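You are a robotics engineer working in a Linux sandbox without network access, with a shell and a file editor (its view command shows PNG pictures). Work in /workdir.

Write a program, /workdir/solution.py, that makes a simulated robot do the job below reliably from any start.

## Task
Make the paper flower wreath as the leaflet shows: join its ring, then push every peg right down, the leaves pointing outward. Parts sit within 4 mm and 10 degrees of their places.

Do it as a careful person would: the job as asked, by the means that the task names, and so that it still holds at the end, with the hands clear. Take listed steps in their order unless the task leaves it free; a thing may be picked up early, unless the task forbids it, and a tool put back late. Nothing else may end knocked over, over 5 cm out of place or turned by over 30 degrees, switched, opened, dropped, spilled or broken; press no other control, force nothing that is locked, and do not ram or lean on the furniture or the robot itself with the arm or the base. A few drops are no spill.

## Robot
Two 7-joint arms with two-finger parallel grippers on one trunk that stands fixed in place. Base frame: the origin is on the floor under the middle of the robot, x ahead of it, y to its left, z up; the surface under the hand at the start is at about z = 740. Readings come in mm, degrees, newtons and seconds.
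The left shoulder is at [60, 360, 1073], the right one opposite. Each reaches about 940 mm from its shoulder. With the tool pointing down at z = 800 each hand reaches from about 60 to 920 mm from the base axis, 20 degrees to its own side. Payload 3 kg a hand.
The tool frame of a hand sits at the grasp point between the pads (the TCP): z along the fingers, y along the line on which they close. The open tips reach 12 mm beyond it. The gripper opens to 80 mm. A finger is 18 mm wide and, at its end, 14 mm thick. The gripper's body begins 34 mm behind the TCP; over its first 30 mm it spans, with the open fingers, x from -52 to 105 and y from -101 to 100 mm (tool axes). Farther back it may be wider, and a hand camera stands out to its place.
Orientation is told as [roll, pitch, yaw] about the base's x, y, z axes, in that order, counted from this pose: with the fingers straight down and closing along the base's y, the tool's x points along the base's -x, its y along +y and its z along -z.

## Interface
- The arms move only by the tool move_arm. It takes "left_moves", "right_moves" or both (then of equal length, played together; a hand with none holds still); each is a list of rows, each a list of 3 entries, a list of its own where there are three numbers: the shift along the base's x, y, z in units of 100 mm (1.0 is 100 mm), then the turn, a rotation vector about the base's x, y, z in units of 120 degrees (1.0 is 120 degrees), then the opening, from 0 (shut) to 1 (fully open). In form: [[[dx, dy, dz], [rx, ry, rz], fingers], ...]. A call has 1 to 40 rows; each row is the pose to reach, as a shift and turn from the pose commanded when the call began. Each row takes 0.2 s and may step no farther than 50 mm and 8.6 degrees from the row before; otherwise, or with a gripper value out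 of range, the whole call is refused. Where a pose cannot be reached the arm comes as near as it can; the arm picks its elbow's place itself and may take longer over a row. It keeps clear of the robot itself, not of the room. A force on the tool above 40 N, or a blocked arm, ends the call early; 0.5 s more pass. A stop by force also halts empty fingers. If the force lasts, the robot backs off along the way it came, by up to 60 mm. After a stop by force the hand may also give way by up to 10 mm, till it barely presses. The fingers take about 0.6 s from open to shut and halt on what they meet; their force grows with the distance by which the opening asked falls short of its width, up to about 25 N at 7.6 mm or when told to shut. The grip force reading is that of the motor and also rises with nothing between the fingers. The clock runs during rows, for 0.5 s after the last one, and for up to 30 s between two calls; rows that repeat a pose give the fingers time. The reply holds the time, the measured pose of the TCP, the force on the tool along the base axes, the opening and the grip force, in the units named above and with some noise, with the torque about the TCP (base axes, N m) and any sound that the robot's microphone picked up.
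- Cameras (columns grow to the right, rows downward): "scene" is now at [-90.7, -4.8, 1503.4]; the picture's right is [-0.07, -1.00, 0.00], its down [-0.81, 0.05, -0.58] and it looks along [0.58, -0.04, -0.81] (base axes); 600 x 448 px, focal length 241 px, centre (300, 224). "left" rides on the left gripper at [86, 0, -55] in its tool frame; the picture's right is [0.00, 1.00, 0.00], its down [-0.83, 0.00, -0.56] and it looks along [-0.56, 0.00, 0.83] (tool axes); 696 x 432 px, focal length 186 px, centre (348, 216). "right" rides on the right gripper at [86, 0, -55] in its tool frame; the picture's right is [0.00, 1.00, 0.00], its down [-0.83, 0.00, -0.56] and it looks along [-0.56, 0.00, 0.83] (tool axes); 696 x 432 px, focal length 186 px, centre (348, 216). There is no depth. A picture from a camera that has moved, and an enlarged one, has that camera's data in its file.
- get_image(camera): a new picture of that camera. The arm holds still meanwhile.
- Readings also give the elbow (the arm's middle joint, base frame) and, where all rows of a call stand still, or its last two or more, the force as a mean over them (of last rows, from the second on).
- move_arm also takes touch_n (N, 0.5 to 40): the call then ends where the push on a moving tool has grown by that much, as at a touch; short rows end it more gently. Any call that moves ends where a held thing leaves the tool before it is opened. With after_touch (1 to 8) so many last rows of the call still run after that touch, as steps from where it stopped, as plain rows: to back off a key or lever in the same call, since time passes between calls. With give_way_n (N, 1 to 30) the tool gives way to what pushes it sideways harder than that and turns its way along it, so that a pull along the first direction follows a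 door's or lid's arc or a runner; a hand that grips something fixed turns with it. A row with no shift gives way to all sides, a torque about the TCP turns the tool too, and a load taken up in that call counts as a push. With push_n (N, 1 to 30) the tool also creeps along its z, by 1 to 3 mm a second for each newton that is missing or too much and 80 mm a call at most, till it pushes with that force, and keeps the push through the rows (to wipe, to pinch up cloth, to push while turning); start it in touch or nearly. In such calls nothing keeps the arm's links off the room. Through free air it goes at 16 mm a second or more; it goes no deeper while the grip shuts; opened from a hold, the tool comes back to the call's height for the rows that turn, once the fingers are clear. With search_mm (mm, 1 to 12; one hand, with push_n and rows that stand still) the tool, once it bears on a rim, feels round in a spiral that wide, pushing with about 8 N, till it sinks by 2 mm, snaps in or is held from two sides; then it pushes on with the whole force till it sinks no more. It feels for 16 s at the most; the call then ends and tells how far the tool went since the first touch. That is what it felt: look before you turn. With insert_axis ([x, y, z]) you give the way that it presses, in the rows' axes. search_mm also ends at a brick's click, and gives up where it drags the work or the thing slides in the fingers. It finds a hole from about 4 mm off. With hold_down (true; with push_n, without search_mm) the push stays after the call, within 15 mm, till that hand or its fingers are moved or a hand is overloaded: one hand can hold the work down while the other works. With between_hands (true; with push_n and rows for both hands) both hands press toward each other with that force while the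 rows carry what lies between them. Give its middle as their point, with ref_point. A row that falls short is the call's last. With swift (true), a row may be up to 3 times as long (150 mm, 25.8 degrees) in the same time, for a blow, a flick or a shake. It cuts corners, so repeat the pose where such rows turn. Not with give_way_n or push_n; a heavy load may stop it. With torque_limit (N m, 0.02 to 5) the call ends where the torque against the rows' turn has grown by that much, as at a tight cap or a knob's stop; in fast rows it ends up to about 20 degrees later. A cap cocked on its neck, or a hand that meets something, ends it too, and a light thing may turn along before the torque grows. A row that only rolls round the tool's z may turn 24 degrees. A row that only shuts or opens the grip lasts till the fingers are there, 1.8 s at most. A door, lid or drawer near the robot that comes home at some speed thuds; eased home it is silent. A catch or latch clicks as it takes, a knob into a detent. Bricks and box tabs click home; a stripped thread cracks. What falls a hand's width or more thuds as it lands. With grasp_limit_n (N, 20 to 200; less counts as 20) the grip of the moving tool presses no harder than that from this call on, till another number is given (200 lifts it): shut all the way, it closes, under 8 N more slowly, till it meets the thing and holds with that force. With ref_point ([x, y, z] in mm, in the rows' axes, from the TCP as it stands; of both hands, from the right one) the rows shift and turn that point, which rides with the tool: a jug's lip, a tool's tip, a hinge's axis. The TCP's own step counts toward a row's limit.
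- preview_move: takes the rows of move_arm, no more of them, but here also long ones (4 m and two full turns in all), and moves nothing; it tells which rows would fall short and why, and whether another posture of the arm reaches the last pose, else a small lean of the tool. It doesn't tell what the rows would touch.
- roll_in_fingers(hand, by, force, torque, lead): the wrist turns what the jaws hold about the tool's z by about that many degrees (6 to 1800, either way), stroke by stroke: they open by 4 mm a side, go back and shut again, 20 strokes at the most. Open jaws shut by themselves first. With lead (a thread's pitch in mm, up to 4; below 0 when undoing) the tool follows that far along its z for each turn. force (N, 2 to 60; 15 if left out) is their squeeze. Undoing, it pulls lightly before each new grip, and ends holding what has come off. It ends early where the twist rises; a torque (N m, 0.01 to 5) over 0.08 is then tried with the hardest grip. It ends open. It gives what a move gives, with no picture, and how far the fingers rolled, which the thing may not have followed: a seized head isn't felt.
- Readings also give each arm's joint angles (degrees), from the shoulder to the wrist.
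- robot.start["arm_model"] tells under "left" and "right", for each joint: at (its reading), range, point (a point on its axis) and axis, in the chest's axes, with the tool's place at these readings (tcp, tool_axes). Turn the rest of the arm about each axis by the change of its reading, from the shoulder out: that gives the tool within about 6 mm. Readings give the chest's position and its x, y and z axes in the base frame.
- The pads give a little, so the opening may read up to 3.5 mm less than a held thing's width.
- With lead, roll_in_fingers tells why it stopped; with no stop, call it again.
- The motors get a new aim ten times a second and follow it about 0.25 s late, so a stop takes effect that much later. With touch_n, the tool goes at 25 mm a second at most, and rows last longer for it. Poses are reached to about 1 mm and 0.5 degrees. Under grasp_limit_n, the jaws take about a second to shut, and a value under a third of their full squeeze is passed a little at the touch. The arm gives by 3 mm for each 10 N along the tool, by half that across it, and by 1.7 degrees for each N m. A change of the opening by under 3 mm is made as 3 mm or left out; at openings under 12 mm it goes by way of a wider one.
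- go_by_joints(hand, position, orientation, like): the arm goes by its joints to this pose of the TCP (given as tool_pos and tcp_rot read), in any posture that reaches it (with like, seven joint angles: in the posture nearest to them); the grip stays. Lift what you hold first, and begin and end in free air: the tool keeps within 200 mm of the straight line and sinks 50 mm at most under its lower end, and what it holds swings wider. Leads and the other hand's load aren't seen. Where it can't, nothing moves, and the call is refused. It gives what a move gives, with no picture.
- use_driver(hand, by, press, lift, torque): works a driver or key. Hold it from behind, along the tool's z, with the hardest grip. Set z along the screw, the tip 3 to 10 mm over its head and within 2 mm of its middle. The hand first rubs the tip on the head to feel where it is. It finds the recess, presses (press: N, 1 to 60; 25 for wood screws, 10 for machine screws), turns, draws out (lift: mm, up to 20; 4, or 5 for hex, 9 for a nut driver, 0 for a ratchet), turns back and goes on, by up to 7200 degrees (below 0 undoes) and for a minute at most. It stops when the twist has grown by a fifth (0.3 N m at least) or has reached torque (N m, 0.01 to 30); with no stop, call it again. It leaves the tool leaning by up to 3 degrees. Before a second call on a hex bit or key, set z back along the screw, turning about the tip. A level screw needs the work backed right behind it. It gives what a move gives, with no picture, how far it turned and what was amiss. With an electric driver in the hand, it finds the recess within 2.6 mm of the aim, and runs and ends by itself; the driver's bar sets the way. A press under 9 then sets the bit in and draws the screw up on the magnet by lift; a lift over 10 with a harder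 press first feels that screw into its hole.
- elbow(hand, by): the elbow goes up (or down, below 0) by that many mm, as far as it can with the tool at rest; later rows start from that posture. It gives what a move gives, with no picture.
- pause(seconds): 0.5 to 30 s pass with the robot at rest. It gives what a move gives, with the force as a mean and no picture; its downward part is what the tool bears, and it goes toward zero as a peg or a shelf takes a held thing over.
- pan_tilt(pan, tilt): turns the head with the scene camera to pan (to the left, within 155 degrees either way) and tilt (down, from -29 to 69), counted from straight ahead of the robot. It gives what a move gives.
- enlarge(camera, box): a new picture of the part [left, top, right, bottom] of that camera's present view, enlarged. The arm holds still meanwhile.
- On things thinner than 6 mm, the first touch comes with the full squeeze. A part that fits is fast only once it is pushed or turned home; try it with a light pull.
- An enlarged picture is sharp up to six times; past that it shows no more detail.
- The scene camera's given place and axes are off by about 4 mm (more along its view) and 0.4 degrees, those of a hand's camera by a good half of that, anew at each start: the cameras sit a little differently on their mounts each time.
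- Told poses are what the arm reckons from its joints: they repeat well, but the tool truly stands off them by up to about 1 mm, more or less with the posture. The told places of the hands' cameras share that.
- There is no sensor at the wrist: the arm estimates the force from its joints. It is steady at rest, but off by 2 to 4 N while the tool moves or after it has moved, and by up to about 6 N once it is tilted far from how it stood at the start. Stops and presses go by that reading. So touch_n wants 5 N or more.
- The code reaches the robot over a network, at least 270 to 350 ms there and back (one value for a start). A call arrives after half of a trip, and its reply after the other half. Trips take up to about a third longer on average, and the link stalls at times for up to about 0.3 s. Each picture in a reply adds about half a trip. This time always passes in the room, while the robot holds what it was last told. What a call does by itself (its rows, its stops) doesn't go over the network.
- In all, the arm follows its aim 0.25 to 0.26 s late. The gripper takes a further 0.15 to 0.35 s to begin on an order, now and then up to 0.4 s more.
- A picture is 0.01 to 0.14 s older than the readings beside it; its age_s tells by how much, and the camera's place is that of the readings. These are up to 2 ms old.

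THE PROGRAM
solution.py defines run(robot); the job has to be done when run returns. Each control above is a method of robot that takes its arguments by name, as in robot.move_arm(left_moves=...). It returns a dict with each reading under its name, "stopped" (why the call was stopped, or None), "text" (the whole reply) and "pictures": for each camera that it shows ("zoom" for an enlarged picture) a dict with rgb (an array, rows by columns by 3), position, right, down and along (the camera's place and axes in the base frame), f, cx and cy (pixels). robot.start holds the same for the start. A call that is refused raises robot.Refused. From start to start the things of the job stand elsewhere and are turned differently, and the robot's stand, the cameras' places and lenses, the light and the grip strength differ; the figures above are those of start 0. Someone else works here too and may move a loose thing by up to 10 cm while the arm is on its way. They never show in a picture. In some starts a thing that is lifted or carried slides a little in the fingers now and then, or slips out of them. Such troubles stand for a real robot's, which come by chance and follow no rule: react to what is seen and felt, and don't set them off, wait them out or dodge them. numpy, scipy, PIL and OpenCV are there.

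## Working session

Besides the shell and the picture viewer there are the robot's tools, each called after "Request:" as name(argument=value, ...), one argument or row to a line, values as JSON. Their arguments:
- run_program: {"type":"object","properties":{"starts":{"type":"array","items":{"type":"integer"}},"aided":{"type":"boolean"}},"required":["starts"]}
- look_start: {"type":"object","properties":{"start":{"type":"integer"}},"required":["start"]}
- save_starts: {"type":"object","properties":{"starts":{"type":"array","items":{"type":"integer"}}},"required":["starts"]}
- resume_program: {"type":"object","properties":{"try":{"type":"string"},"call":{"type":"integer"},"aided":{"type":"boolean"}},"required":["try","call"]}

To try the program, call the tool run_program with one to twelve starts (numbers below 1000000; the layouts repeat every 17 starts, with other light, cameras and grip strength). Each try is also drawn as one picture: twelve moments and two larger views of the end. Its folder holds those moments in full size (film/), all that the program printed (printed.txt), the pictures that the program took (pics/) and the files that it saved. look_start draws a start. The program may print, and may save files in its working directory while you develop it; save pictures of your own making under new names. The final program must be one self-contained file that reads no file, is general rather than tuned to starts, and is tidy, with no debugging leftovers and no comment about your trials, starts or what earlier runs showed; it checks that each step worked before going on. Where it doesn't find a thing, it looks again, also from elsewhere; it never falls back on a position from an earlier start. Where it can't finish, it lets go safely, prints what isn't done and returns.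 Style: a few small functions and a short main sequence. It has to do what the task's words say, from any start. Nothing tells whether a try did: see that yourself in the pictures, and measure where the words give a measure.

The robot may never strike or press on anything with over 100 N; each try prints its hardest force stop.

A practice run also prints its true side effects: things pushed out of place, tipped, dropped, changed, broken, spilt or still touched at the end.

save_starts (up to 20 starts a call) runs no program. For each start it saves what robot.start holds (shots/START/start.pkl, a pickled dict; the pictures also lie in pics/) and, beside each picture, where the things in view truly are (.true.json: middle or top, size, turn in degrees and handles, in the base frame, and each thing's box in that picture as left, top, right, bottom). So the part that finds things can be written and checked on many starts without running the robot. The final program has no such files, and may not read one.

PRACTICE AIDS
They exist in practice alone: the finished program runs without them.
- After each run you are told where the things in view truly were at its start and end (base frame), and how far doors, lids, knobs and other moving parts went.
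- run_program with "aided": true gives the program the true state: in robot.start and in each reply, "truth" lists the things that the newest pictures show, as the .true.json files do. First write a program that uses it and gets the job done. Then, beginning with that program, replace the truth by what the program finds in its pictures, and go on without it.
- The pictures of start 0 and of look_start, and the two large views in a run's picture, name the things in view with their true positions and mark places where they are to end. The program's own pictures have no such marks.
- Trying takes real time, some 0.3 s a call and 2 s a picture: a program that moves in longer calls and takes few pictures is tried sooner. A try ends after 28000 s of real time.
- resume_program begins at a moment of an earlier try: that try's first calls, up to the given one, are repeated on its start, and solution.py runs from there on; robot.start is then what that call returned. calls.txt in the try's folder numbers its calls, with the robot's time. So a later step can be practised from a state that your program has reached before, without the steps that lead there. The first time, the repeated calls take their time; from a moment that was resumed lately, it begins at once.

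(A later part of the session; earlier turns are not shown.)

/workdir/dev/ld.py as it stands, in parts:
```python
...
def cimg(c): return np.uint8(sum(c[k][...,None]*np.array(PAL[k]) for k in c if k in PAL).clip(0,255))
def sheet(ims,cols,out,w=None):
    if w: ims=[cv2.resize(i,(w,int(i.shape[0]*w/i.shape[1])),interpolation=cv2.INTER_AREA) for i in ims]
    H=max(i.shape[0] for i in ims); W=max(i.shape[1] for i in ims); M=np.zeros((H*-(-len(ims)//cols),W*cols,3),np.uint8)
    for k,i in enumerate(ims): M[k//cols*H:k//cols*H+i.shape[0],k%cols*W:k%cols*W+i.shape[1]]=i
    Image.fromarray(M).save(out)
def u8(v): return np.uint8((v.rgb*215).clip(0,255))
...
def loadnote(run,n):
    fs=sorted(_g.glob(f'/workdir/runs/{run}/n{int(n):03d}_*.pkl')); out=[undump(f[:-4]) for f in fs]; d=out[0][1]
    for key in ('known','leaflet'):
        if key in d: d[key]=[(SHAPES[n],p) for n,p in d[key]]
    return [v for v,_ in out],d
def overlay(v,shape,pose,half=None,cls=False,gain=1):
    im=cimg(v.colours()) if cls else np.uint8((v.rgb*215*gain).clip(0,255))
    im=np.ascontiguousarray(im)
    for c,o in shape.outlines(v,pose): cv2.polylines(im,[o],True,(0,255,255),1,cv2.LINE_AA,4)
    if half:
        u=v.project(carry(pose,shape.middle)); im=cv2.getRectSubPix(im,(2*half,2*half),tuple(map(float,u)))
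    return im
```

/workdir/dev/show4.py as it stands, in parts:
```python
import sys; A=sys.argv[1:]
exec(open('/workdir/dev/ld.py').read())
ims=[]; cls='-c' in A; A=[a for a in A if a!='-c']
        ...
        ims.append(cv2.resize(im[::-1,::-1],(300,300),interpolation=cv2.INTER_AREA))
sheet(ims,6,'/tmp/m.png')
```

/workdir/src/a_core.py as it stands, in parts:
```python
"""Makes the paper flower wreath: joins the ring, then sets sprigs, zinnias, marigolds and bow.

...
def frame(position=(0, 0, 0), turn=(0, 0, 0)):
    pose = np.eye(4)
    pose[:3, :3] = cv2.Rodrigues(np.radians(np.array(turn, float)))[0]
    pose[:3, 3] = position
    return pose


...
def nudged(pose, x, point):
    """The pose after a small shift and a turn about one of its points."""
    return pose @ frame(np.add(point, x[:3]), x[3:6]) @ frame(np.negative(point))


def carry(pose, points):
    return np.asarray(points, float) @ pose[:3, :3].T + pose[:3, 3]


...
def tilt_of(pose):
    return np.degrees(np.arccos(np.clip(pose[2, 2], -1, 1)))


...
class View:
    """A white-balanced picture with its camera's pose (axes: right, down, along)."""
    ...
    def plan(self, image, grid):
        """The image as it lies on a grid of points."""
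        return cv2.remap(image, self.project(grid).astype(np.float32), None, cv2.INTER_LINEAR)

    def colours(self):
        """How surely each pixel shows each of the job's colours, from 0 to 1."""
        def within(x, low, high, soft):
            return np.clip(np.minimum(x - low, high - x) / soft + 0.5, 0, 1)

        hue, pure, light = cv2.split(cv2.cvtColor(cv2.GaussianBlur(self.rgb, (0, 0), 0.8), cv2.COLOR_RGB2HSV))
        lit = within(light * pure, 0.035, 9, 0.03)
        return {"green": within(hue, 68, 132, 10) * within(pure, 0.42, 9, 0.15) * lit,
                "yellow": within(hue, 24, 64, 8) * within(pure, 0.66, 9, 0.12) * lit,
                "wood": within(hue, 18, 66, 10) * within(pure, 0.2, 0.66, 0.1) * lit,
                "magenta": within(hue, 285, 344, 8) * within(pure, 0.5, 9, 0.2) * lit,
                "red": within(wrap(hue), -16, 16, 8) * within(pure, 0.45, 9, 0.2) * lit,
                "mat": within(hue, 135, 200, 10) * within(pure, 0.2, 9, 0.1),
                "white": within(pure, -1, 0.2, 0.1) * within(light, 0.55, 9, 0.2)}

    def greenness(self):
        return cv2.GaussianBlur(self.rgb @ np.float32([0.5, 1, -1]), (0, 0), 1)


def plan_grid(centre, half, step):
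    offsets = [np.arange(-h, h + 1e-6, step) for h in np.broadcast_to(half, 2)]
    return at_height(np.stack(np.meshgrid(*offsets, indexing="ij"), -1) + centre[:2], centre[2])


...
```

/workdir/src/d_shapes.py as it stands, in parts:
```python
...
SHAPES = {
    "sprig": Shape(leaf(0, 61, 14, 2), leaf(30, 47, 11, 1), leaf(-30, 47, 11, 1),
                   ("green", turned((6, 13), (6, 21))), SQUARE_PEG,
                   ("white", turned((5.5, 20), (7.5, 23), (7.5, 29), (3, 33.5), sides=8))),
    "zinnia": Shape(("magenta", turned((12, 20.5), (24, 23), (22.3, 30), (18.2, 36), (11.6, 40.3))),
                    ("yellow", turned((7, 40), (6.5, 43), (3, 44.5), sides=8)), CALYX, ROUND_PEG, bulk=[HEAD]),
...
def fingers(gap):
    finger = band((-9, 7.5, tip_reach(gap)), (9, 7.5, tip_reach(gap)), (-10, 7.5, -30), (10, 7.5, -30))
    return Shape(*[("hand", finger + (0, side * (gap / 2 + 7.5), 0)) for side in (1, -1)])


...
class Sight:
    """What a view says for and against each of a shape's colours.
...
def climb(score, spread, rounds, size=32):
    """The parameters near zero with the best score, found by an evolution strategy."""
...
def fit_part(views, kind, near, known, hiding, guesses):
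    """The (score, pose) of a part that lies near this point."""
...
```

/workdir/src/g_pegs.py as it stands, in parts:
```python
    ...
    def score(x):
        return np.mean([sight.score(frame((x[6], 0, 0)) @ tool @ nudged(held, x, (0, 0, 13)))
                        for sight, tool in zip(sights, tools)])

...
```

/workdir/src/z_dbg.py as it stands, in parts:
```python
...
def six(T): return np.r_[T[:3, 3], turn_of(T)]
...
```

```bash
cd /workdir; cat > /tmp/t3.py <<'E'
exec(open('/workdir/dev/ld.py').read())
import sys
src=open('/workdir/src/a_core.py').read()
import inspect,textwrap
def variant(th):
    ns=dict(globals()); i=src.index('    def colours(self)'); j=src.index('    def greenness')
    exec(textwrap.dedent(src[i:j]).replace('within(pure, 0.66, 9, 0.12)',f'within(pure, {th}, 9, 0.1)').replace('within(pure, 0.2, 0.66, 0.1)',f'within(pure, 0.2, {th}, 0.1)'),ns); return ns['colours']
old=View.colours; new=variant(0.8)
ims=[]
for run,n in (('028_start17',157),('028_start17',202),('028_start18',254),('028_start19',235),('028_start25',11),('028_start25',228),('028_start31',237)):
    V,d=loadnote(run,n); View.colours=new
    s,p=fit_part(V,'marigold',d['point'],d['known'],d['leaflet'],())
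    print(run,n,'old',six(d['part']),round(tilt_of(d['part'])),'new',round(s),six(p),round(tilt_of(p)))
    ims+= [cv2.resize(overlay(v,SHAPES['marigold'],p,170,c,1.3)[::-1,::-1],(220,220)) for v,c in ((V[0],0),(V[1],0),(V[2],0),(V[1],1))]
sheet(ims,8,'/tmp/m.png')
E
python3 /tmp/t3.py
```

```text
028_start17 157 old [319.68 100.4  751.12 -42.57  19.58 -15.93] 47 new 1701 [319.38 100.19 751.16 -37.27  29.86   8.85] 48
028_start17 202 old [310.26 269.23 755.99  13.13  45.22 -22.26] 47 new 1899 [324.6  260.6  748.87   0.     0.     0.  ] 0
028_start18 254 old [311.02 269.83 756.24  25.83  39.63   5.53] 47 new 1768 [324.82 260.78 748.44   0.     0.     0.  ] 0
028_start19 235 old [310.09 412.83 755.19  12.38  42.1   22.92] 44 new 1895 [325.45 411.03 749.17   0.     0.     0.  ] 0
028_start25 11 old [341.2   38.02 749.45   7.58  61.    27.64] 61 new -166 [342.1   35.47 749.06 -11.48  59.55   5.67] 61
028_start25 228 old [310.04 412.96 755.54  10.45  41.51  15.38] 43 new 1742 [324.53 411.2  749.26   0.     0.     0.  ] 0
028_start31 237 old [597.72 336.86 751.36 -20.51  44.78   3.11] 49 new 1434 [597.56 336.74 751.52 -22.12  44.93   0.15] 50
```

View /tmp/m.png

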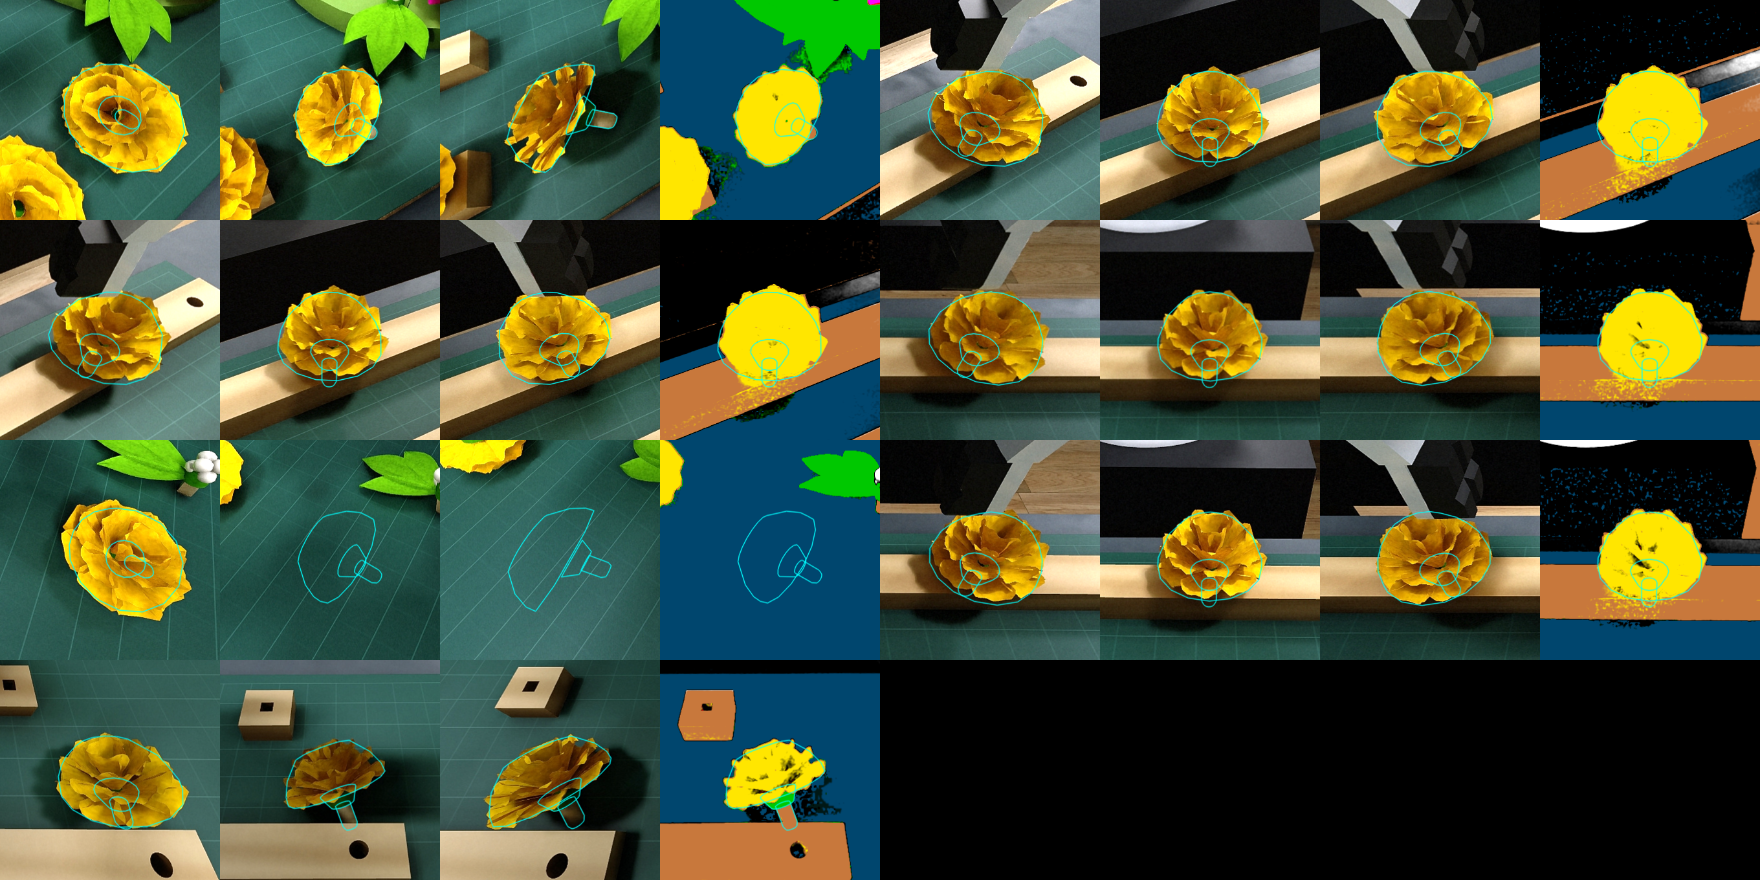

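```bash
cd /workdir; cat > /tmp/t4.py <<'E'
exec(open('/workdir/dev/ld.py').read())
import textwrap,glob
src=open('/workdir/src/a_core.py').read()
def variant(th):
    ns=dict(globals()); i=src.index('    def colours(self)'); j=src.index('    def greenness')
    exec(textwrap.dedent(src[i:j]).replace('within(pure, 0.66, 9, 0.12)',f'within(pure, {th}, 9, 0.1)').replace('within(pure, 0.2, 0.66, 0.1)',f'within(pure, 0.2, {th}, 0.1)'),ns); return ns['colours']
old=View.colours; new=variant(0.8)
ims=[]
for run in sorted(glob.glob('/workdir/runs/028_*')):
    L=[l.split() for l in open(run+'/log.txt')]; run=run.split('/')[-1]
    for kind in ('marigold','zinnia'):
      for n in [l[0] for l in L if l[2]=='held' and l[3]==kind][:1]:
        V,d=loadnote(run,n); out=[]
        for f in (old,new):
            View.colours=f
            S=[Sight(v,SHAPES[kind],carry(t@d['held'],(0,0,18)),d['known'],[(fingers(d['gap']),t)],3) for v,t in zip(V,d['tools'])]
            sc=lambda x: np.mean([s.score(frame((x[6],0,0))@t@nudged(d['held'],x,(0,0,13))) for s,t in zip(S,d['tools'])])
            x=climb(sc,(2.5,2,2,5,8,0,1),30); out+=[round(sc(x)),nudged(d['held'],x,(0,0,13))[:3,3]]
        print(run,kind,out[0],out[2],out[3]-out[1])
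    n=[l[0] for l in L if l[2]=='survey'][0]; V,d=loadnote(run,n); v=V[0]
    g=plan_grid((600,250,778),(330,250),3); r=[]
    for f in (old,new):
        View.colours=f; y=cv2.morphologyEx(v.colours()['yellow'],cv2.MORPH_OPEN,np.ones((3,3))); den=gaussian_filter(v.plan(y,g),4.5); pk=[]
        for _ in range(6): p=g.reshape(-1,3)[den.argmax()]; pk.append(round(float(den.max()),2)); den[norm(g-p,axis=2)<42]=0
        r.append(pk)
    print('   survey',*r)
    if len(ims)<6: ims+=[u8(v)[60:380,150:480],cimg(new(v))[60:380,150:480]]
sheet(ims,6,'/tmp/m.png')
E
python3 /tmp/t4.py
```

```text
028_start105 marigold 838 822 [-0.06  0.02 -0.1 ]
028_start105 zinnia 580 579 [ 0.1  -0.19 -0.05]
   survey [0.89, 0.88, 0.87, 0.86, 0.47, 0.2] [0.85, 0.84, 0.84, 0.83, 0.34, 0.15]
028_start17 marigold 783 762 [0.05 0.04 0.04]
028_start17 zinnia 559 557 [ 0.03  0.   -0.  ]
   survey [0.87, 0.87, 0.87, 0.86, 0.34, 0.2] [0.83, 0.83, 0.83, 0.83, 0.23, 0.15]
028_start18 marigold 704 675 [ 0.   -0.01  0.01]
028_start18 zinnia 579 578 [-0.03 -0.    0.02]
   survey [0.87, 0.86, 0.86, 0.86, 0.42, 0.22] [0.81, 0.81, 0.81, 0.8, 0.14, 0.14]
028_start19 marigold 777 765 [-0.03 -0.01  0.09]
028_start19 zinnia 589 586 [ 0.02  0.   -0.02]
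   survey [0.88, 0.88, 0.87, 0.85, 0.33, 0.27] [0.84, 0.84, 0.83, 0.81, 0.23, 0.23]
   survey [0.88, 0.88, 0.87, 0.22, 0.22, 0.21] [0.84, 0.83, 0.82, 0.15, 0.13, 0.13]
028_start25 marigold 817 815 [-0.04  0.1  -0.03]
028_start25 zinnia 529 527 [ 0.05  0.02 -0.  ]
   survey [0.89, 0.88, 0.87, 0.85, 0.32, 0.24] [0.84, 0.84, 0.84, 0.82, 0.22, 0.2]
028_start28 marigold 749 715 [0.04 0.07 0.03]
028_start28 zinnia 579 576 [ 0.01 -0.02  0.  ]
   survey [0.87, 0.85, 0.85, 0.85, 0.17, 0.17] [0.83, 0.83, 0.82, 0.81, 0.11, 0.11]
028_start31 marigold 683 674 [0.04 0.   0.06]
028_start31 zinnia 598 594 [ 0.07 -0.06  0.01]
   survey [0.88, 0.87, 0.85, 0.62, 0.3, 0.29] [0.81, 0.81, 0.8, 0.49, 0.22, 0.2]
028_start33 marigold 776 743 [-0.    0.07 -0.07]
028_start33 zinnia 554 550 [ 0.02 -0.09 -0.04]
   survey [0.86, 0.86, 0.85, 0.85, 0.18, 0.18] [0.82, 0.82, 0.82, 0.82, 0.13, 0.13]
```

View /tmp/m.png

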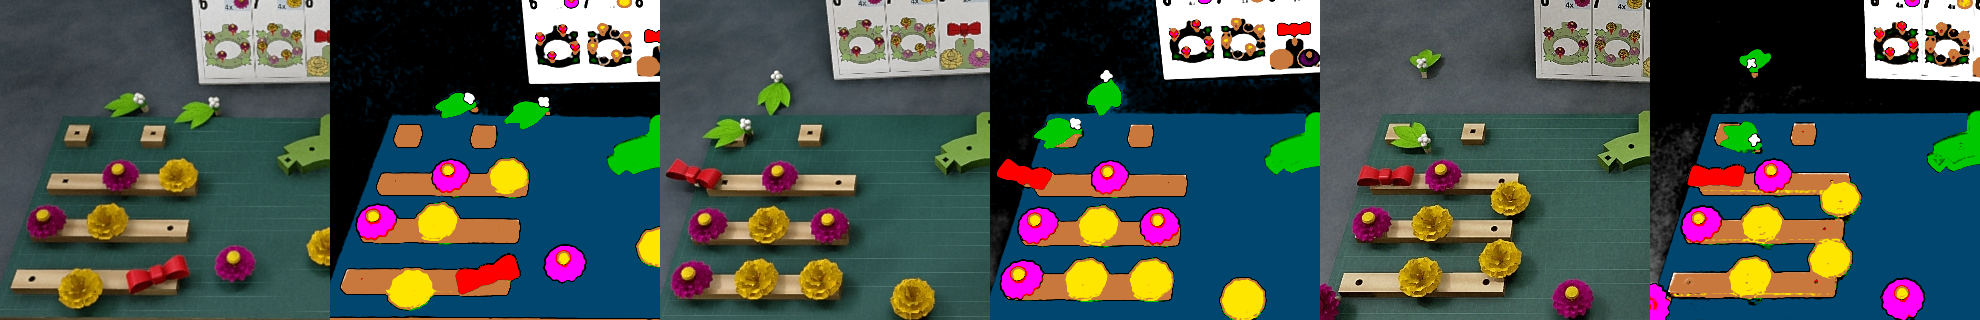

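```bash
cd /workdir; for r in runs/028_*; do echo "$r $(grep ' ring ' $r/log.txt | cut -d' ' -f3-)"; grep fit_ring $r/log.txt | sed 's/[][]/ /g' | awk '{printf "(%.0f,%.0f,%.1f)", $5,$6,$7} END {print ""}'; done; sed -n '8,60p' runs/028_start31/log.txt | cut -c1-140
```

```text
runs/028_start105 ring [-0.16 -0.15 -0.4   0.04 -0.15  0.09]
(-1,-1,0.1)(1,1,0.1)(0,-0,0.2)(-0,-0,-0.2)(-0,0,-0.1)(1,1,0.1)(0,0,0.0)(-0,-0,0.2)(0,0,-0.2)(0,1,0.1)(0,0,0.1)(-0,0,-0.0)(-1,-0,0.2)(0,-0,-0.0)
runs/028_start17 ring [ 0.69 -0.53 -0.36 -0.06 -0.26 -0.3 ]
(0,0,0.3)(-0,-1,-0.1)(-0,-0,0.1)(-1,1,0.5)(-1,0,-0.1)(0,0,-0.1)(0,-0,0.1)(0,0,-0.1)(1,0,-0.0)(-0,-0,-0.1)(0,-0,-0.0)
runs/028_start18 ring [ 0.84  0.68 -0.62 -0.06 -0.09 -0.39]
(1,1,-0.2)(1,-1,0.8)(0,0,-0.1)(0,0,0.3)(-0,0,-0.2)(1,0,0.2)(-0,0,0.0)(-0,1,-0.4)(1,0,0.6)(0,0,-0.1)(-0,0,-0.1)(-0,0,-0.1)(-0,-1,0.4)
runs/028_start19 ring [-0.07 -0.02 -0.5   0.18 -0.16 -0.32]
(0,0,1.3)(3,-2,2.1)(0,-1,-0.6)(1,0,0.2)(-0,-0,-0.2)(0,0,-0.0)(1,-0,0.1)(0,-0,-0.2)(-0,-0,-0.0)(-1,0,0.0)(0,-0,0.1)(0,-0,-0.1)(1,2,-0.7)
runs/028_start23 
(0,-1,0.0)
runs/028_start25 ring [ 0.42  0.54 -0.3   0.04 -0.11 -0.73]
(-0,3,0.4)(0,-0,0.1)(0,1,0.5)(-0,0,-0.1)(2,1,-0.6)(1,2,0.8)(-0,1,0.1)(-0,-0,0.3)(1,0,-0.5)(-1,1,0.3)(0,0,0.0)(0,1,0.3)(1,-0,0.2)(1,1,-0.4)(1,0,0.2)
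runs/028_start28 ring [ 0.13 -0.09  0.15  0.2  -0.05 -0.31]
(0,0,0.0)(1,0,0.1)(1,-0,0.4)(1,-1,-0.2)(1,1,0.5)(0,-1,-0.7)(1,-0,0.9)(0,1,-0.6)(0,-0,-0.2)(1,-0,0.1)(1,0,0.2)(0,0,-0.3)(1,0,0.1)(0,1,-0.5)
runs/028_start31 ring [ 0.31 -0.08  0.06  0.41  0.16 -0.21]
(-0,1,0.3)(-3,-6,4.8)(1,-0,0.5)(-0,-0,0.0)(0,-0,0.2)(-0,0,-0.1)(0,0,0.2)(0,-0,-0.1)(0,0,-0.1)(-0,0,0.2)(0,0,-0.3)(0,1,0.2)(-0,0,0.0)(1,-0,0.1)
runs/028_start33 ring [ 1.14  0.49 -0.61 -0.03 -0.21 -0.53]
(0,0,0.0)(0,0,-0.3)(0,-1,0.6)(-0,0,-0.2)(-0,-0,0.4)(0,1,-0.7)(1,1,0.2)(0,0,0.4)(1,-0,-0.6)(0,1,-0.2)(1,1,0.2)(1,1,-0.3)(-0,0,0.5)(0,-1,-0.0)
8 c39 SETBACK the zinnia has moved None
9 c46 survey 3 spr[ 693. -241.] spr[702. -58.] spr[642. 500.] spr[744. 365.] zin[474. -28.] zin[423. 479.] zin[498. 479.] zin[573. 404.] mar
10 c49 see_arc 210 [555.37 125.07 766.78   0.27   0.06  -0.26]
11 c52 see_arc 182 [ 498.65 -165.26  766.49    0.17   -0.22   -0.21]
12 c52 ends [-306.45 -290.13    1.41]
13 c58 tap 0 105 82 [-10.74  10.14  27.08] [-0.13 -0.23 -0.51]
14 c63 tap 1 143 68 [-0.09  0.21 15.08] [-0.14 -0.46 -0.6 ]
15 c69 see_arc 178 [554.44 125.8  766.64   0.39   0.07  89.26]
16 c69 ends [-0.63  0.37 -0.26]
17 c74 survey 2 spr[ 693. -241.] spr[702. -58.] spr[642. 500.] spr[744. 365.] zin[474. -28.] zin[423. 479.] zin[498. 479.] zin[573. 404.] ma
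18 c77 see_arc 183 [ 423.53 -165.14  766.63    0.19   -0.17   -0.17]
19 c77 ends [-326.71  263.49    0.92]
20 c85 tap 0 88 83 [-12.51  10.12  26.06] [-0.32 -0.03 -0.04]
21 c89 tap 1 102 62 [ 0.8 -0.3 17.6] [-0.35 -0.06 -0.2 ]
22 c100 tap 2 107 57 [-0.51 -0.96 17.7 ] [-0.26  0.06 -0.2 ]
23 c112 tap 3 113 63 [-0.23 -0.6  17.33] [-0.47 -0.09 -0.14]
24 c124 tap 4 106 63 [ 0.39 -0.06 17.72] [-0.43 -0.06 -0.12]
25 c131 tap 5 124 71 [-0.26  0.4  14.98] [-0.32 -0.1  -0.11]
26 c137 see_arc 171 [554.44 125.64 766.85   0.51   0.36 178.75]
27 c137 ends [-0.85 -0.25 -0.1 ]
28 c143 survey 1 spr[ 693. -241.] spr[702. -58.] spr[642. 500.] spr[744. 365.] zin[474. -28.] zin[423. 479.] zin[498. 479.] zin[573. 404.] m
29 c146 see_arc 177 [555.65 125.03 766.33   0.23  -0.    -0.41]
30 c151 see_arc 172 [554.04 125.81 766.58   0.63   0.33 178.81]
31 c155 see_arc 184 [ 348.52 -165.06  766.69    0.23   -0.12   -0.2 ]
32 c155 ends [240.26 183.84  -2.32] [  -1.4  -261.74    1.68]
33 c161 tap 0 91 84 [-10.68  10.39  26.38] [ 0.02 -0.   -0.38]
34 c173 tap 1 131 63 [-0.56 -0.02 15.61] [ 0.15 -0.12 -0.4 ]
35 c181 see_arc 163 [555.12 121.48 795.5   11.47   7.48 -90.67]
36 c181 ends [-2.75  0.25 13.02] [-0.6   0.71 19.12]
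37 c185 tap 0 108 81 [ 0.12  0.03 19.02] [ 0.4  -0.36  0.21]
38 c189 tap 1 112 77 [-1.04  0.59 18.93] [ 0.42 -0.39  0.15]
39 c194 tap 2 115 80 [-0.03 -0.07 14.98] [ 0.36 -0.43  0.23]
40 c200 see_arc 153 [556.29 124.84 765.75  -0.56  -0.61 -90.44]
41 c200 ends [-1.56  3.02 -0.42] [ 0.34 -0.01  0.35]
42 c203 see_arc 150 [555.74 124.76 767.06   0.41   0.16  -0.51]
43 c203 ring [ 0.31 -0.08  0.06  0.41  0.16 -0.21]
44 c207 survey 0 spr[ 693. -241.] spr[702. -58.] spr[642. 500.] spr[744. 365.] zin[474. -28.] zin[423. 479.] zin[498. 479.] zin[573. 404.] m
45 c215 part right sprig 1371.74 [729.89 -85.02 739.76  -4.77  -1.57 125.34] 4.08
46 c216 grasp 6.82 [727.57 -84.65 772.68 125.41  -0.65  -4.03] [ 0.  0. 33. -0. -0.  0.] 14
47 c220 still 871.42 [ 0.65 -0.5 ]
48 c222 gap 14.3 18.3 [-0.6, 0.0, 3.0]
49 c239 held sprig 457.87 [-0.76 -0.15  0.47  1.24 -0.13  0.31  0.41]
50 c240 seat 3 3.53 [618.8   60.95 785.49 -45.85  -0.66   0.79]
51 c245 hole 0.48 [0.6 0.4 0. ]
52 c251 tap 7.5 4.19 -0.11 [0.12 0.4 ] [-2.7, -2.1, 7.3]
53 c252 rock 0.09 [0.52 0.38] [2.3, -1.9, 9.4]
54 c258 tap 7.5 4.49 1.39 [ 1.82 -0.37] [-2.5, -1.5, 8.3]
55 c259 rock 2.09 [2.76 0.07] [2.2, -1.3, 4.2]
56 c260 tap 4 8.49 2.49 [2.86 0.27] [-0.9, -2.8, 11.8]
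57 c261 rock 5.39 [2.68 0.52] [1.1, -2.2, 7.8]
58 c262 tap 4 12.49 5.99 [2.74 0.76] [-0.1, -2.6, 12.9]
59 c263 rock 8.29 [2.6  1.28] [-1.9, 0.0, 10.6]
60 c274 tap 7.5 4.79 -0.01 [-0.62  0.74] [-1.6, -0.2, 11.1]
```

```bash
cd /workdir; sed -n '60,110p' runs/028_start31/log.txt | cut -c1-140; echo; for r in runs/028_*; do echo "$r taps $(grep -c 'tap 7.5' $r/log.txt) held $(grep -c ' held ' $r/log.txt) rocks $(grep -c ' rock ' $r/log.txt)"; done
```

```text
60 c274 tap 7.5 4.79 -0.01 [-0.62  0.74] [-1.6, -0.2, 11.1]
61 c275 rock -0.01 [-0.56  0.83] [1.5, -0.9, 9.1]
62 c281 tap 7.5 4.49 0.39 [1.96 1.16] [-1.9, -2.5, 9.9]
63 c282 rock 0.39 [3.14 1.94] [0.3, -2.2, 9.8]
64 c285 tap 7.5 3.99 -0.01 [-0.08 -1.1 ] [-0.9, 0.1, 8.6]
65 c286 rock -0.01 [ 0.46 -0.98] [1.2, 0.1, 6.8]
66 c289 tap 7.5 4.99 0.09 [0.14 2.28] [0.2, -0.5, 9.6]
67 c290 rock 0.39 [0.86 2.11] [-1.2, 0.0, 8.6]
68 c295 tap 7.5 4.49 -0.01 [ 1.66 -0.81] [-1.0, -1.4, 6.8]
69 c296 rock 4.49 [ 0.62 -1.17] [2.6, 0.6, 0.6]
70 c297 tap 4 8.49 5.59 [ 1.02 -0.87] [0.6, -0.9, 5.3]
71 c298 rock 7.39 [ 0.94 -0.94] [0.1, 0.1, 4.1]
72 c299 tap 4 12.49 7.99 [ 0.94 -0.46] [-1.4, 0.5, 8.7]
73 c300 rock 9.89 [ 1.06 -0.94] [-0.9, 1.2, 6.8]
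74 c301 tap 6.5 18.99 10.99 [ 1.6  -0.47] [-4.5, -1.1, 16.6]
75 c302 rock 13.19 [1.68 0.28] [-1.5, 1.3, 11.8]
76 c311 fit_ring 286 [-3.13 -5.52  4.83 -0.31]
77 c311 part right sprig 903.07 [623.16  61.35 754.39   3.29  -2.19 -36.63] 3.89
78 c311 check [ 1.44  1.4   0.69  3.78 -0.9   4.03]
79 c316 survey 0 spr[ 693. -241.] spr[642. 500.] spr[744. 365.] zin[474. -28.] zin[423. 479.] zin[498. 479.] zin[573. 404.] mar[501. 407.] m
80 c323 part left sprig 1144.94 [727.03 381.27 740.7    1.04  11.15  -2.19] 11.2
81 c324 grasp 6.75 [733.4  380.55 773.07  -2.19   1.25  11.13] [-0. -0. 33. -0. -0. -0.] 14
82 c327 still 1048.9 [0.37 0.11]
83 c329 gap 14.1 20.0 [-0.5, -0.2, 1.0]
84 c346 held sprig 485.15 [-1.13 -0.04 -0.06  0.85  0.5   7.81  1.14]
85 c347 seat 0 2.29 [612.25 188.19 786.78  41.52  -0.42  -0.81]
86 c350 hole 0.48 [-1.1  0.4  0. ]
87 c360 tap 7.5 4.18 4.68 [-0.11  0.43] [-0.3, -0.5, 0.1]
88 c361 tap 4 8.18 8.78 [-0.01  0.43] [1.7, 0.7, 0.9]
89 c362 tap 4 12.18 11.89 [-0.06  0.07] [-0.1, -0.4, 1.3]
90 c363 tap 6.5 18.68 12.49 [ 0.18 -0.1 ] [-4.8, 1.2, 14.7]
91 c372 fit_ring 334 [ 0.66 -0.48  0.52  0.11]
92 c372 part left sprig 1167.92 [611.85 188.87 755.97  -2.77   0.05  50.28] 2.68
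93 c372 check [ 1.37 -0.51  2.27 -2.41  1.17  0.44]
94 c377 survey 0 spr[ 693. -241.] spr[642. 500.] zin[474. -28.] zin[423. 479.] zin[498. 482.] zin[573. 404.] mar[501. 407.] mar[426. 407.] m
95 c384 part left sprig 1589.81 [634.02 473.55 750.03 -18.2   -2.64  64.  ] 17.44
96 c385 grasp 11.15 [627.4  481.3  782.46 -25.48 -13.26 -11.33] [  0.   0.  34.  -0.  -0. -90.] 15
97 c388 still 1379.11 [-0.94  0.2 ]
98 c390 gap 14.2 17.2 [0.9, 0.8, 0.4]
99 c405 held sprig 403.85 [-0.25  0.22  0.29 -1.44 -1.49 -0.37  1.31]
100 c406 seat 1 1.66 [483.29 178.05 788.16  50.09  -2.05  -0.04]
101 c409 hole 0.41 [-0.3 -1.6  0. ]
102 c414 tap 7.5 3.86 -0.14 [ 0.48 -0.42] [-0.9, 1.0, 9.7]
103 c415 rock 0.16 [ 1.15 -0.45] [-0.2, 1.8, 7.8]
104 c418 tap 7.5 4.06 0.46 [ 2.07 -0.28] [-1.4, 0.9, 8.9]
105 c419 rock 0.86 [2.77 0.12] [-2.6, 2.7, 9.8]
106 c420 tap 4 8.06 1.26 [ 3.62 -0.02] [-1.7, 3.9, 15.1]
107 c421 rock 2.05 [3.62 0.44] [-1.0, 3.9, 13.5]
108 c425 tap 7.5 3.86 0.96 [-1.35 -0.23] [-2.1, 1.6, 8.7]
109 c426 rock 1.05 [-0.93 -0.6 ] [1.4, -1.3, 8.7]
110 c427 tap 4 7.86 1.15 [-0.84 -1.02] [-1.0, 0.8, 16.1]

runs/028_start105 taps 13 held 13 rocks 0
runs/028_start17 taps 11 held 13 rocks 0
runs/028_start18 taps 27 held 16 rocks 17
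runs/028_start19 taps 20 held 14 rocks 16
runs/028_start23 taps 0 held 1 rocks 0
runs/028_start25 taps 13 held 14 rocks 0
runs/028_start28 taps 13 held 13 rocks 0
runs/028_start31 taps 26 held 15 rocks 25
runs/028_start33 taps 13 held 13 rocks 2
```

```bash
cd /workdir; python3 - <<'E'
import glob,re
for run in sorted(glob.glob('runs/028_*')):
    L=[l.strip() for l in open(run+'/log.txt')]
    cur=None
    for l in L:
        w=l.split()
        if w[2]=='part': part=l
        if w[2]=='held' and w[3] in('sprig','bow'): cur=dict(n=w[0],k=w[3],h=' '.join(w[4:]),t=0,r=0)
        elif cur and w[2]=='tap' and w[3]=='7.5': cur['t']+=1
        elif cur and w[2]=='rock': cur['r']+=1
        elif cur and w[2]=='fit_ring': cur['f']=l.split('[')[1].rstrip(']').split()[2]
        elif cur and w[2] in('check','SETBACK'):
            print(run[-7:],cur['n'],cur['k'],re.sub(r'\s+',' ',cur['h']),'T',cur['t'],'R',cur['r'],'ringturn',cur.get('f'),re.sub(r'\s+',' ',' '.join(w[3:]))[:50]); cur=None
E
```

```text
tart105 46 sprig 500.0 [-1.47 -0.74 0.55 -1.25 -0.35 -0.14 -0.02] T 1 R 0 ringturn 0.08 [ 1.23 1.12 1.23 1.33 0.8 -0.85]
tart105 61 sprig 387.72 [-0.22 -0.17 1.46 2.99 -2.14 0.3 0.47] T 1 R 0 ringturn 0.24 [ 1.26 -0.44 0.84 -3.26 0.78 0.08]
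tart105 76 sprig 354.07 [-0.08 -0.19 0.86 2.18 -1.86 -0.22 0.47] T 1 R 0 ringturn -0.22 [ 1.37 0.19 2.09 -0.21 2.29 -0.27]
tart105 91 sprig 489.38 [-0.56 -0.26 0.08 0.21 -0.8 -0.73 0.21] T 1 R 0 ringturn -0.06 [ 0.99 -0.58 2.22 0.95 2.96 0.68]
tart105 229 bow 560.9 [-0.68 -0.72 0.24 0.48 1.72 -0.11 0.15] T 1 R 0 ringturn -0.01 [-0.2 -1.21 0.3 -2.1 0.45 -0.22]
start17 36 sprig 511.69 [-0.59 -1.07 -0.93 -2.11 0.5 0.78 -0.19] T 1 R 0 ringturn 0.35 [ 1.04 1.56 1.52 3.82 0.97 -0.72]
start17 51 sprig 426.38 [-1.08 -0.37 0.42 0.57 -0.48 0.35 -0.78] T 1 R 0 ringturn -0.07 [ 0.99 -0.15 1.93 -3.69 1.45 0.06]
start17 66 sprig 393.04 [-0.89 0.49 0.46 -0.03 -2.54 -0.3 -0.98] T 1 R 0 ringturn 0.08 [0.79 0.08 2.44 0.02 2.2 0.61]
start17 81 sprig 536.88 [-1.16 -0.44 -0.6 0.89 -1.3 0.5 -0.34] T 1 R 0 ringturn 0.45 [ 0.5 -0.35 2.98 -0.64 3.18 0.54]
start18 37 sprig 557.89 [-0.93 0.09 -1.3 -0.38 -1.78 -0.2 0.8 ] T 1 R 0 ringturn -0.16 [ 1.26 1.77 2.02 2.33 1.07 -0.28]
start18 52 sprig 474.41 [-1.23 0.3 -0.29 0.52 -0.5 6.4 0.08] T 1 R 0 ringturn 0.76 [ 1.3 -1.03 1.27 -3.4 -0.23 2.15]
start18 92 sprig 492.93 [ 1.64 0.12 3.21 0.54 -3.05 -15.18 0.94] T 7 R 7 ringturn None the sprig's peg did not go down None
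start18 116 sprig 468.72 [-1.12 -0.96 0.22 -1.61 -0.42 0.34 1.07] T 1 R 0 ringturn -0.09 [ 1.07 -0.92 3.1 -2.17 3.19 0.41]
start18 131 sprig 469.82 [-0.22 -1.63 0.38 0.88 0.06 1.25 -0.19] T 1 R 0 ringturn 0.32 [ 1.03 -0.3 2.87 -0.53 3.42 -0.19]
start18 279 bow 526.87 [-0.55 0.15 -0.19 0.49 -0.18 -0.51 -0.11] T 1 R 0 ringturn 0.38 [-0.23 -0.78 0.75 -1.22 0.16 -0.56]
start19 70 sprig 439.33 [ 0.65 -0.5 4.76 3.27 25.77 15.75 0.64] T 1 R 1 ringturn 1.27 [ 1.08 0.56 0.63 3.85 0.15 -1.18]
start19 86 sprig 436.73 [-1.12 0.26 1.11 0.16 0.66 0.31 0.06] T 1 R 1 ringturn 2.08 [ 1.26 -0.86 0.88 -2.23 -1.06 3.73]
start19 102 sprig 518.14 [-1.03 0.66 -0.06 1.87 -0.58 -0.29 -0.02] T 1 R 0 ringturn -0.6 [ 0.6 -0.85 2.09 -0.65 -1.02 1.01]
start19 117 sprig 432.44 [-1.36 0.18 1.16 0.83 -0.47 4.75 0.03] T 1 R 0 ringturn 0.22 [ 1.56 -1. 1.64 -0.85 1.04 -1.51]
start19 254 bow 502.5 [ 0.61 -0.24 0.61 -0.77 -1.19 -0.49 0.05] T 1 R 0 ringturn -0.69 [-0.25 -1.04 0.02 -2.18 0.04 0.74]
start25 67 sprig 519.58 [-1.53 0.02 -0.48 -1.32 0.28 -0.23 0.84] T 1 R 0 ringturn 0.49 [ 1.45 -0.39 1.77 -2.12 2.56 -0.2 ]
start25 82 sprig 458.52 [-1.27 -0.28 0.01 -0.69 -0.13 -0.18 0.9 ] T 1 R 0 ringturn -0.05 [ 1.59 -0.86 1.69 -2.4 1.05 -0.24]
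start25 97 sprig 560.84 [-1.34 -0.61 -0.41 -2.34 -1.04 1.36 0.82] T 1 R 0 ringturn -0.58 [ 0.73 1.15 0.84 3.18 -0.18 -1.14]
start25 112 sprig 411.9 [-0.62 -0.73 -0.46 -1.07 -0.73 -0.25 0.67] T 1 R 0 ringturn 0.8 [ 0.36 -0.48 2.09 -3.1 1.69 1.16]
start25 257 bow 529.69 [ 0.44 -0.15 -0.36 -0.37 -2.24 0.92 0.95] T 1 R 0 ringturn 0.25 [ 0.08 -2.01 -0.26 -3.7 -0.11 -0.99]
start28 45 sprig 455.64 [-0.77 0.28 -0.43 0.05 0.32 0.87 1.89] T 1 R 0 ringturn 0.1 [ 1.24 1.85 1.51 3.87 0.7 -1.16]
start28 60 sprig 431.54 [-1.47 0.01 -0.54 2.34 -2.59 -0.09 0.18] T 1 R 0 ringturn 0.36 [ 0.88 -0.29 2.74 -2.08 1.46 -0.28]
start28 75 sprig 442.85 [-1.17 -0.99 -0.64 -0.1 -1.92 0.1 1.95] T 1 R 0 ringturn -0.25 [0.63 0.05 2.74 0.47 2.89 0.26]
start28 90 sprig 439.39 [-1.2 -1.34 -0.49 -0.37 -0.66 0.29 0.17] T 1 R 0 ringturn 0.47 [ 0.46 0.25 3.38 0.35 2.17 -0.08]
start28 225 bow 601.7 [-0.64 0.07 -0.66 -0.76 0.79 -0.43 0.33] T 1 R 0 ringturn -0.52 [ 0.06 -1.04 1.26 -0.89 -0.25 0.52]
start31 49 sprig 457.87 [-0.76 -0.15 0.47 1.24 -0.13 0.31 0.41] T 7 R 12 ringturn 4.83 [ 1.44 1.4 0.69 3.78 -0.9 4.03]
start31 84 sprig 485.15 [-1.13 -0.04 -0.06 0.85 0.5 7.81 1.14] T 1 R 0 ringturn 0.52 [ 1.37 -0.51 2.27 -2.41 1.17 0.44]
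start31 127 sprig 463.36 [ 0.61 5.71 2.77 20.28 -0.9 -14.36 1.27] T 1 R 0 ringturn 0.03 [ 0.81 -0.45 2.95 -2.35 2.24 -0. ]
start31 148 sprig 439.84 [-1.32 0.19 0.65 0.99 0.9 0.48 0.61] T 1 R 0 ringturn 0.17 [0.57 0.95 2.01 2.44 2.9 0.01]
start31 286 bow 539.1 [ 0.28 -0.29 -0.69 0.51 0.3 0.15 1.13] T 1 R 1 ringturn 0.05 [-0.22 -0.41 0.71 -0.27 0.1 -0.04]
start33 44 sprig 437.28 [-0.32 -0.48 -0.45 -0.41 -0.26 0.35 0.2 ] T 1 R 0 ringturn -0.3 [ 0.99 -0.64 1.31 -3.33 0.61 0.07]
start33 59 sprig 549.06 [-0.53 -0.51 0.31 -2.74 -1.77 -1.03 -0.51] T 1 R 0 ringturn 0.59 [ 1.48 1.64 1.17 5.51 0.97 -1.38]
start33 74 sprig 411.32 [-0.57 -1.54 -0.42 -0.35 -0.32 0.72 -0.14] T 1 R 0 ringturn -0.24 [ 0.61 -0.6 2.34 -1.93 1.4 -1.16]
start33 89 sprig 542.67 [-1.79 -0.28 0.17 -1.34 0.68 -0.73 -0.41] T 1 R 0 ringturn 0.39 [ 0.18 -0.09 2.13 0.39 3.07 0.68]
start33 226 bow 494.62 [-0.56 -0.61 -0.14 -0.92 0.19 0.31 0.34] T 1 R 0 ringturn -0.01 [-0.06 -1.9 0.59 -3.29 0.14 -0.73]
```

```bash
cd /workdir; cat dev/show4.py | head -20; cat > /tmp/t5.py <<'E'
exec(open('/workdir/dev/ld.py').read())
ims=[]
for run,n in (('028_start31',49),('028_start31',99),('028_start18',67),('028_start19',86),('028_start33',44)):
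    V,d=loadnote(run,n)
    for k,v in enumerate(V):
        P=frame((d['x'][6],0,0))@d['tools'][k]@nudged(d['held'],d['x'],(0,0,13))
        im=overlay(v,SHAPES[d['kind']],P,190,0,1.8)
        ims.append(cv2.resize(im[::-1,::-1],(350,350)))
sheet(ims,5,'/tmp/m.png')
E
python3 /tmp/t5.py; sed -n '64,94p' runs/028_start18/log.txt | cut -c1-120
```

```text
import sys; A=sys.argv[1:]
exec(open('/workdir/dev/ld.py').read())
ims=[]; cls='-c' in A; A=[a for a in A if a!='-c']
for a in A:
    if 'start' in a: run=a; continue
    V,d=loadnote(run,a)
    for k,v in enumerate(V):
        P=frame((d['x'][6],0,0))@d['tools'][k]@nudged(d['held'],d['x'],(0,0,13))
        c=v.project(carry(P,(0,0,16))); S=3; h=75
        M=np.array([[S,0,h*S-S*c[0]],[0,S,h*S-S*c[1]]])
        im=np.uint8((cv2.warpAffine(v.rgb,M,(2*h*S,2*h*S))*300).clip(0,255))
        for col,o in SHAPES[d['kind']].outlines(v,P):
            o=(o/16*S+M[:,2])*16
            cv2.polylines(im,[np.int32(o)],True,(0,255,255),1,cv2.LINE_AA,4)
        ims.append(cv2.resize(im[::-1,::-1],(300,300),interpolation=cv2.INTER_AREA))
sheet(ims,6,'/tmp/m.png')
64 c268 grasp 6.76 [ 612.57 -393.51  782.27   21.79    1.9   -11.44] [  0.   0.  33.   0.  -0. 180.] 14
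65 c271 still 1594.37 [-0.7  -0.36]
66 c273 gap 14.1 18.3 [1.4, -0.3, 0.1]
67 c287 held sprig 525.57 [-0.74  0.55 -0.54 -1.33 -1.08 -0.49  0.88]
68 c288 seat 2 1.86 [392.15 -86.5  787.65  45.51   0.26  -1.81]
69 c292 hole 0.48 [-1.  -0.3  0. ]
70 c304 tap 7.5 5.05 0.55 [0.51 0.12] [-0.6, -2.1, 11.8]
71 c305 rock 1.34 [0.91 0.72] [0.8, 1.2, 9.8]
72 c308 tap 7.5 4.65 1.45 [2.15 0.12] [-0.4, -0.6, 8.7]
73 c309 rock 1.45 [2.42 0.55] [-0.4, 0.2, 7.3]
74 c310 tap 4 8.65 1.44 [2.55 0.89] [-1.0, -1.5, 16.8]
75 c311 rock 1.74 [3.51 1.78] [-0.3, -1.4, 16.8]
76 c314 tap 7.5 5.05 1.35 [-1.24  0.85] [0.2, -1.8, 7.9]
77 c315 rock 1.34 [-0.87  1.33] [0.8, -2.4, 7.8]
78 c324 tap 7.5 4.75 1.65 [1.36 2.05] [-1.8, -1.3, 8.8]
79 c325 rock 1.64 [1.63 2.32] [1.3, -1.8, 8.8]
80 c326 tap 4 8.75 1.74 [1.83 2.4 ] [-0.4, -2.2, 17.6]
81 c327 rock 1.74 [2.61 3.11] [1.0, -0.1, 16.1]
82 c331 tap 7.5 4.64 1.45 [-0.91 -1.1 ] [-0.2, -1.4, 9.1]
83 c332 rock 1.54 [-0.41 -0.81] [1.2, 1.0, 9.3]
84 c333 tap 4 8.64 1.54 [-0.19 -0.87] [-0.1, -1.2, 19.2]
85 c334 rock 2.44 [ 0.26 -0.03] [2.7, 1.2, 13.6]
86 c341 tap 7.5 4.05 2.55 [-0.42  2.06] [-0.2, 1.3, 5.5]
87 c342 tap 4 8.05 3.25 [0.51 2.79] [-0.4, -0.5, 14.3]
88 c343 rock 3.44 [0.55 3.09] [3.0, 0.9, 13.7]
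89 c354 tap 7.5 3.65 2.25 [ 1.66 -0.75] [1.3, -0.7, 4.8]
90 c355 tap 4 7.65 2.55 [ 2.21 -0.21] [0.1, -0.6, 12.4]
91 c356 rock 3.35 [3.05 0.03] [0.6, 1.0, 13.6]
92 c371 held sprig 492.93 [  1.64   0.12   3.21   0.54  -3.05 -15.18   0.94]
93 c372 seat 2 6.27 [391.49 -86.37 784.46  60.66   3.46  -3.11]
94 c376 hole 0.48 [-0.1  0.8  0. ]
```

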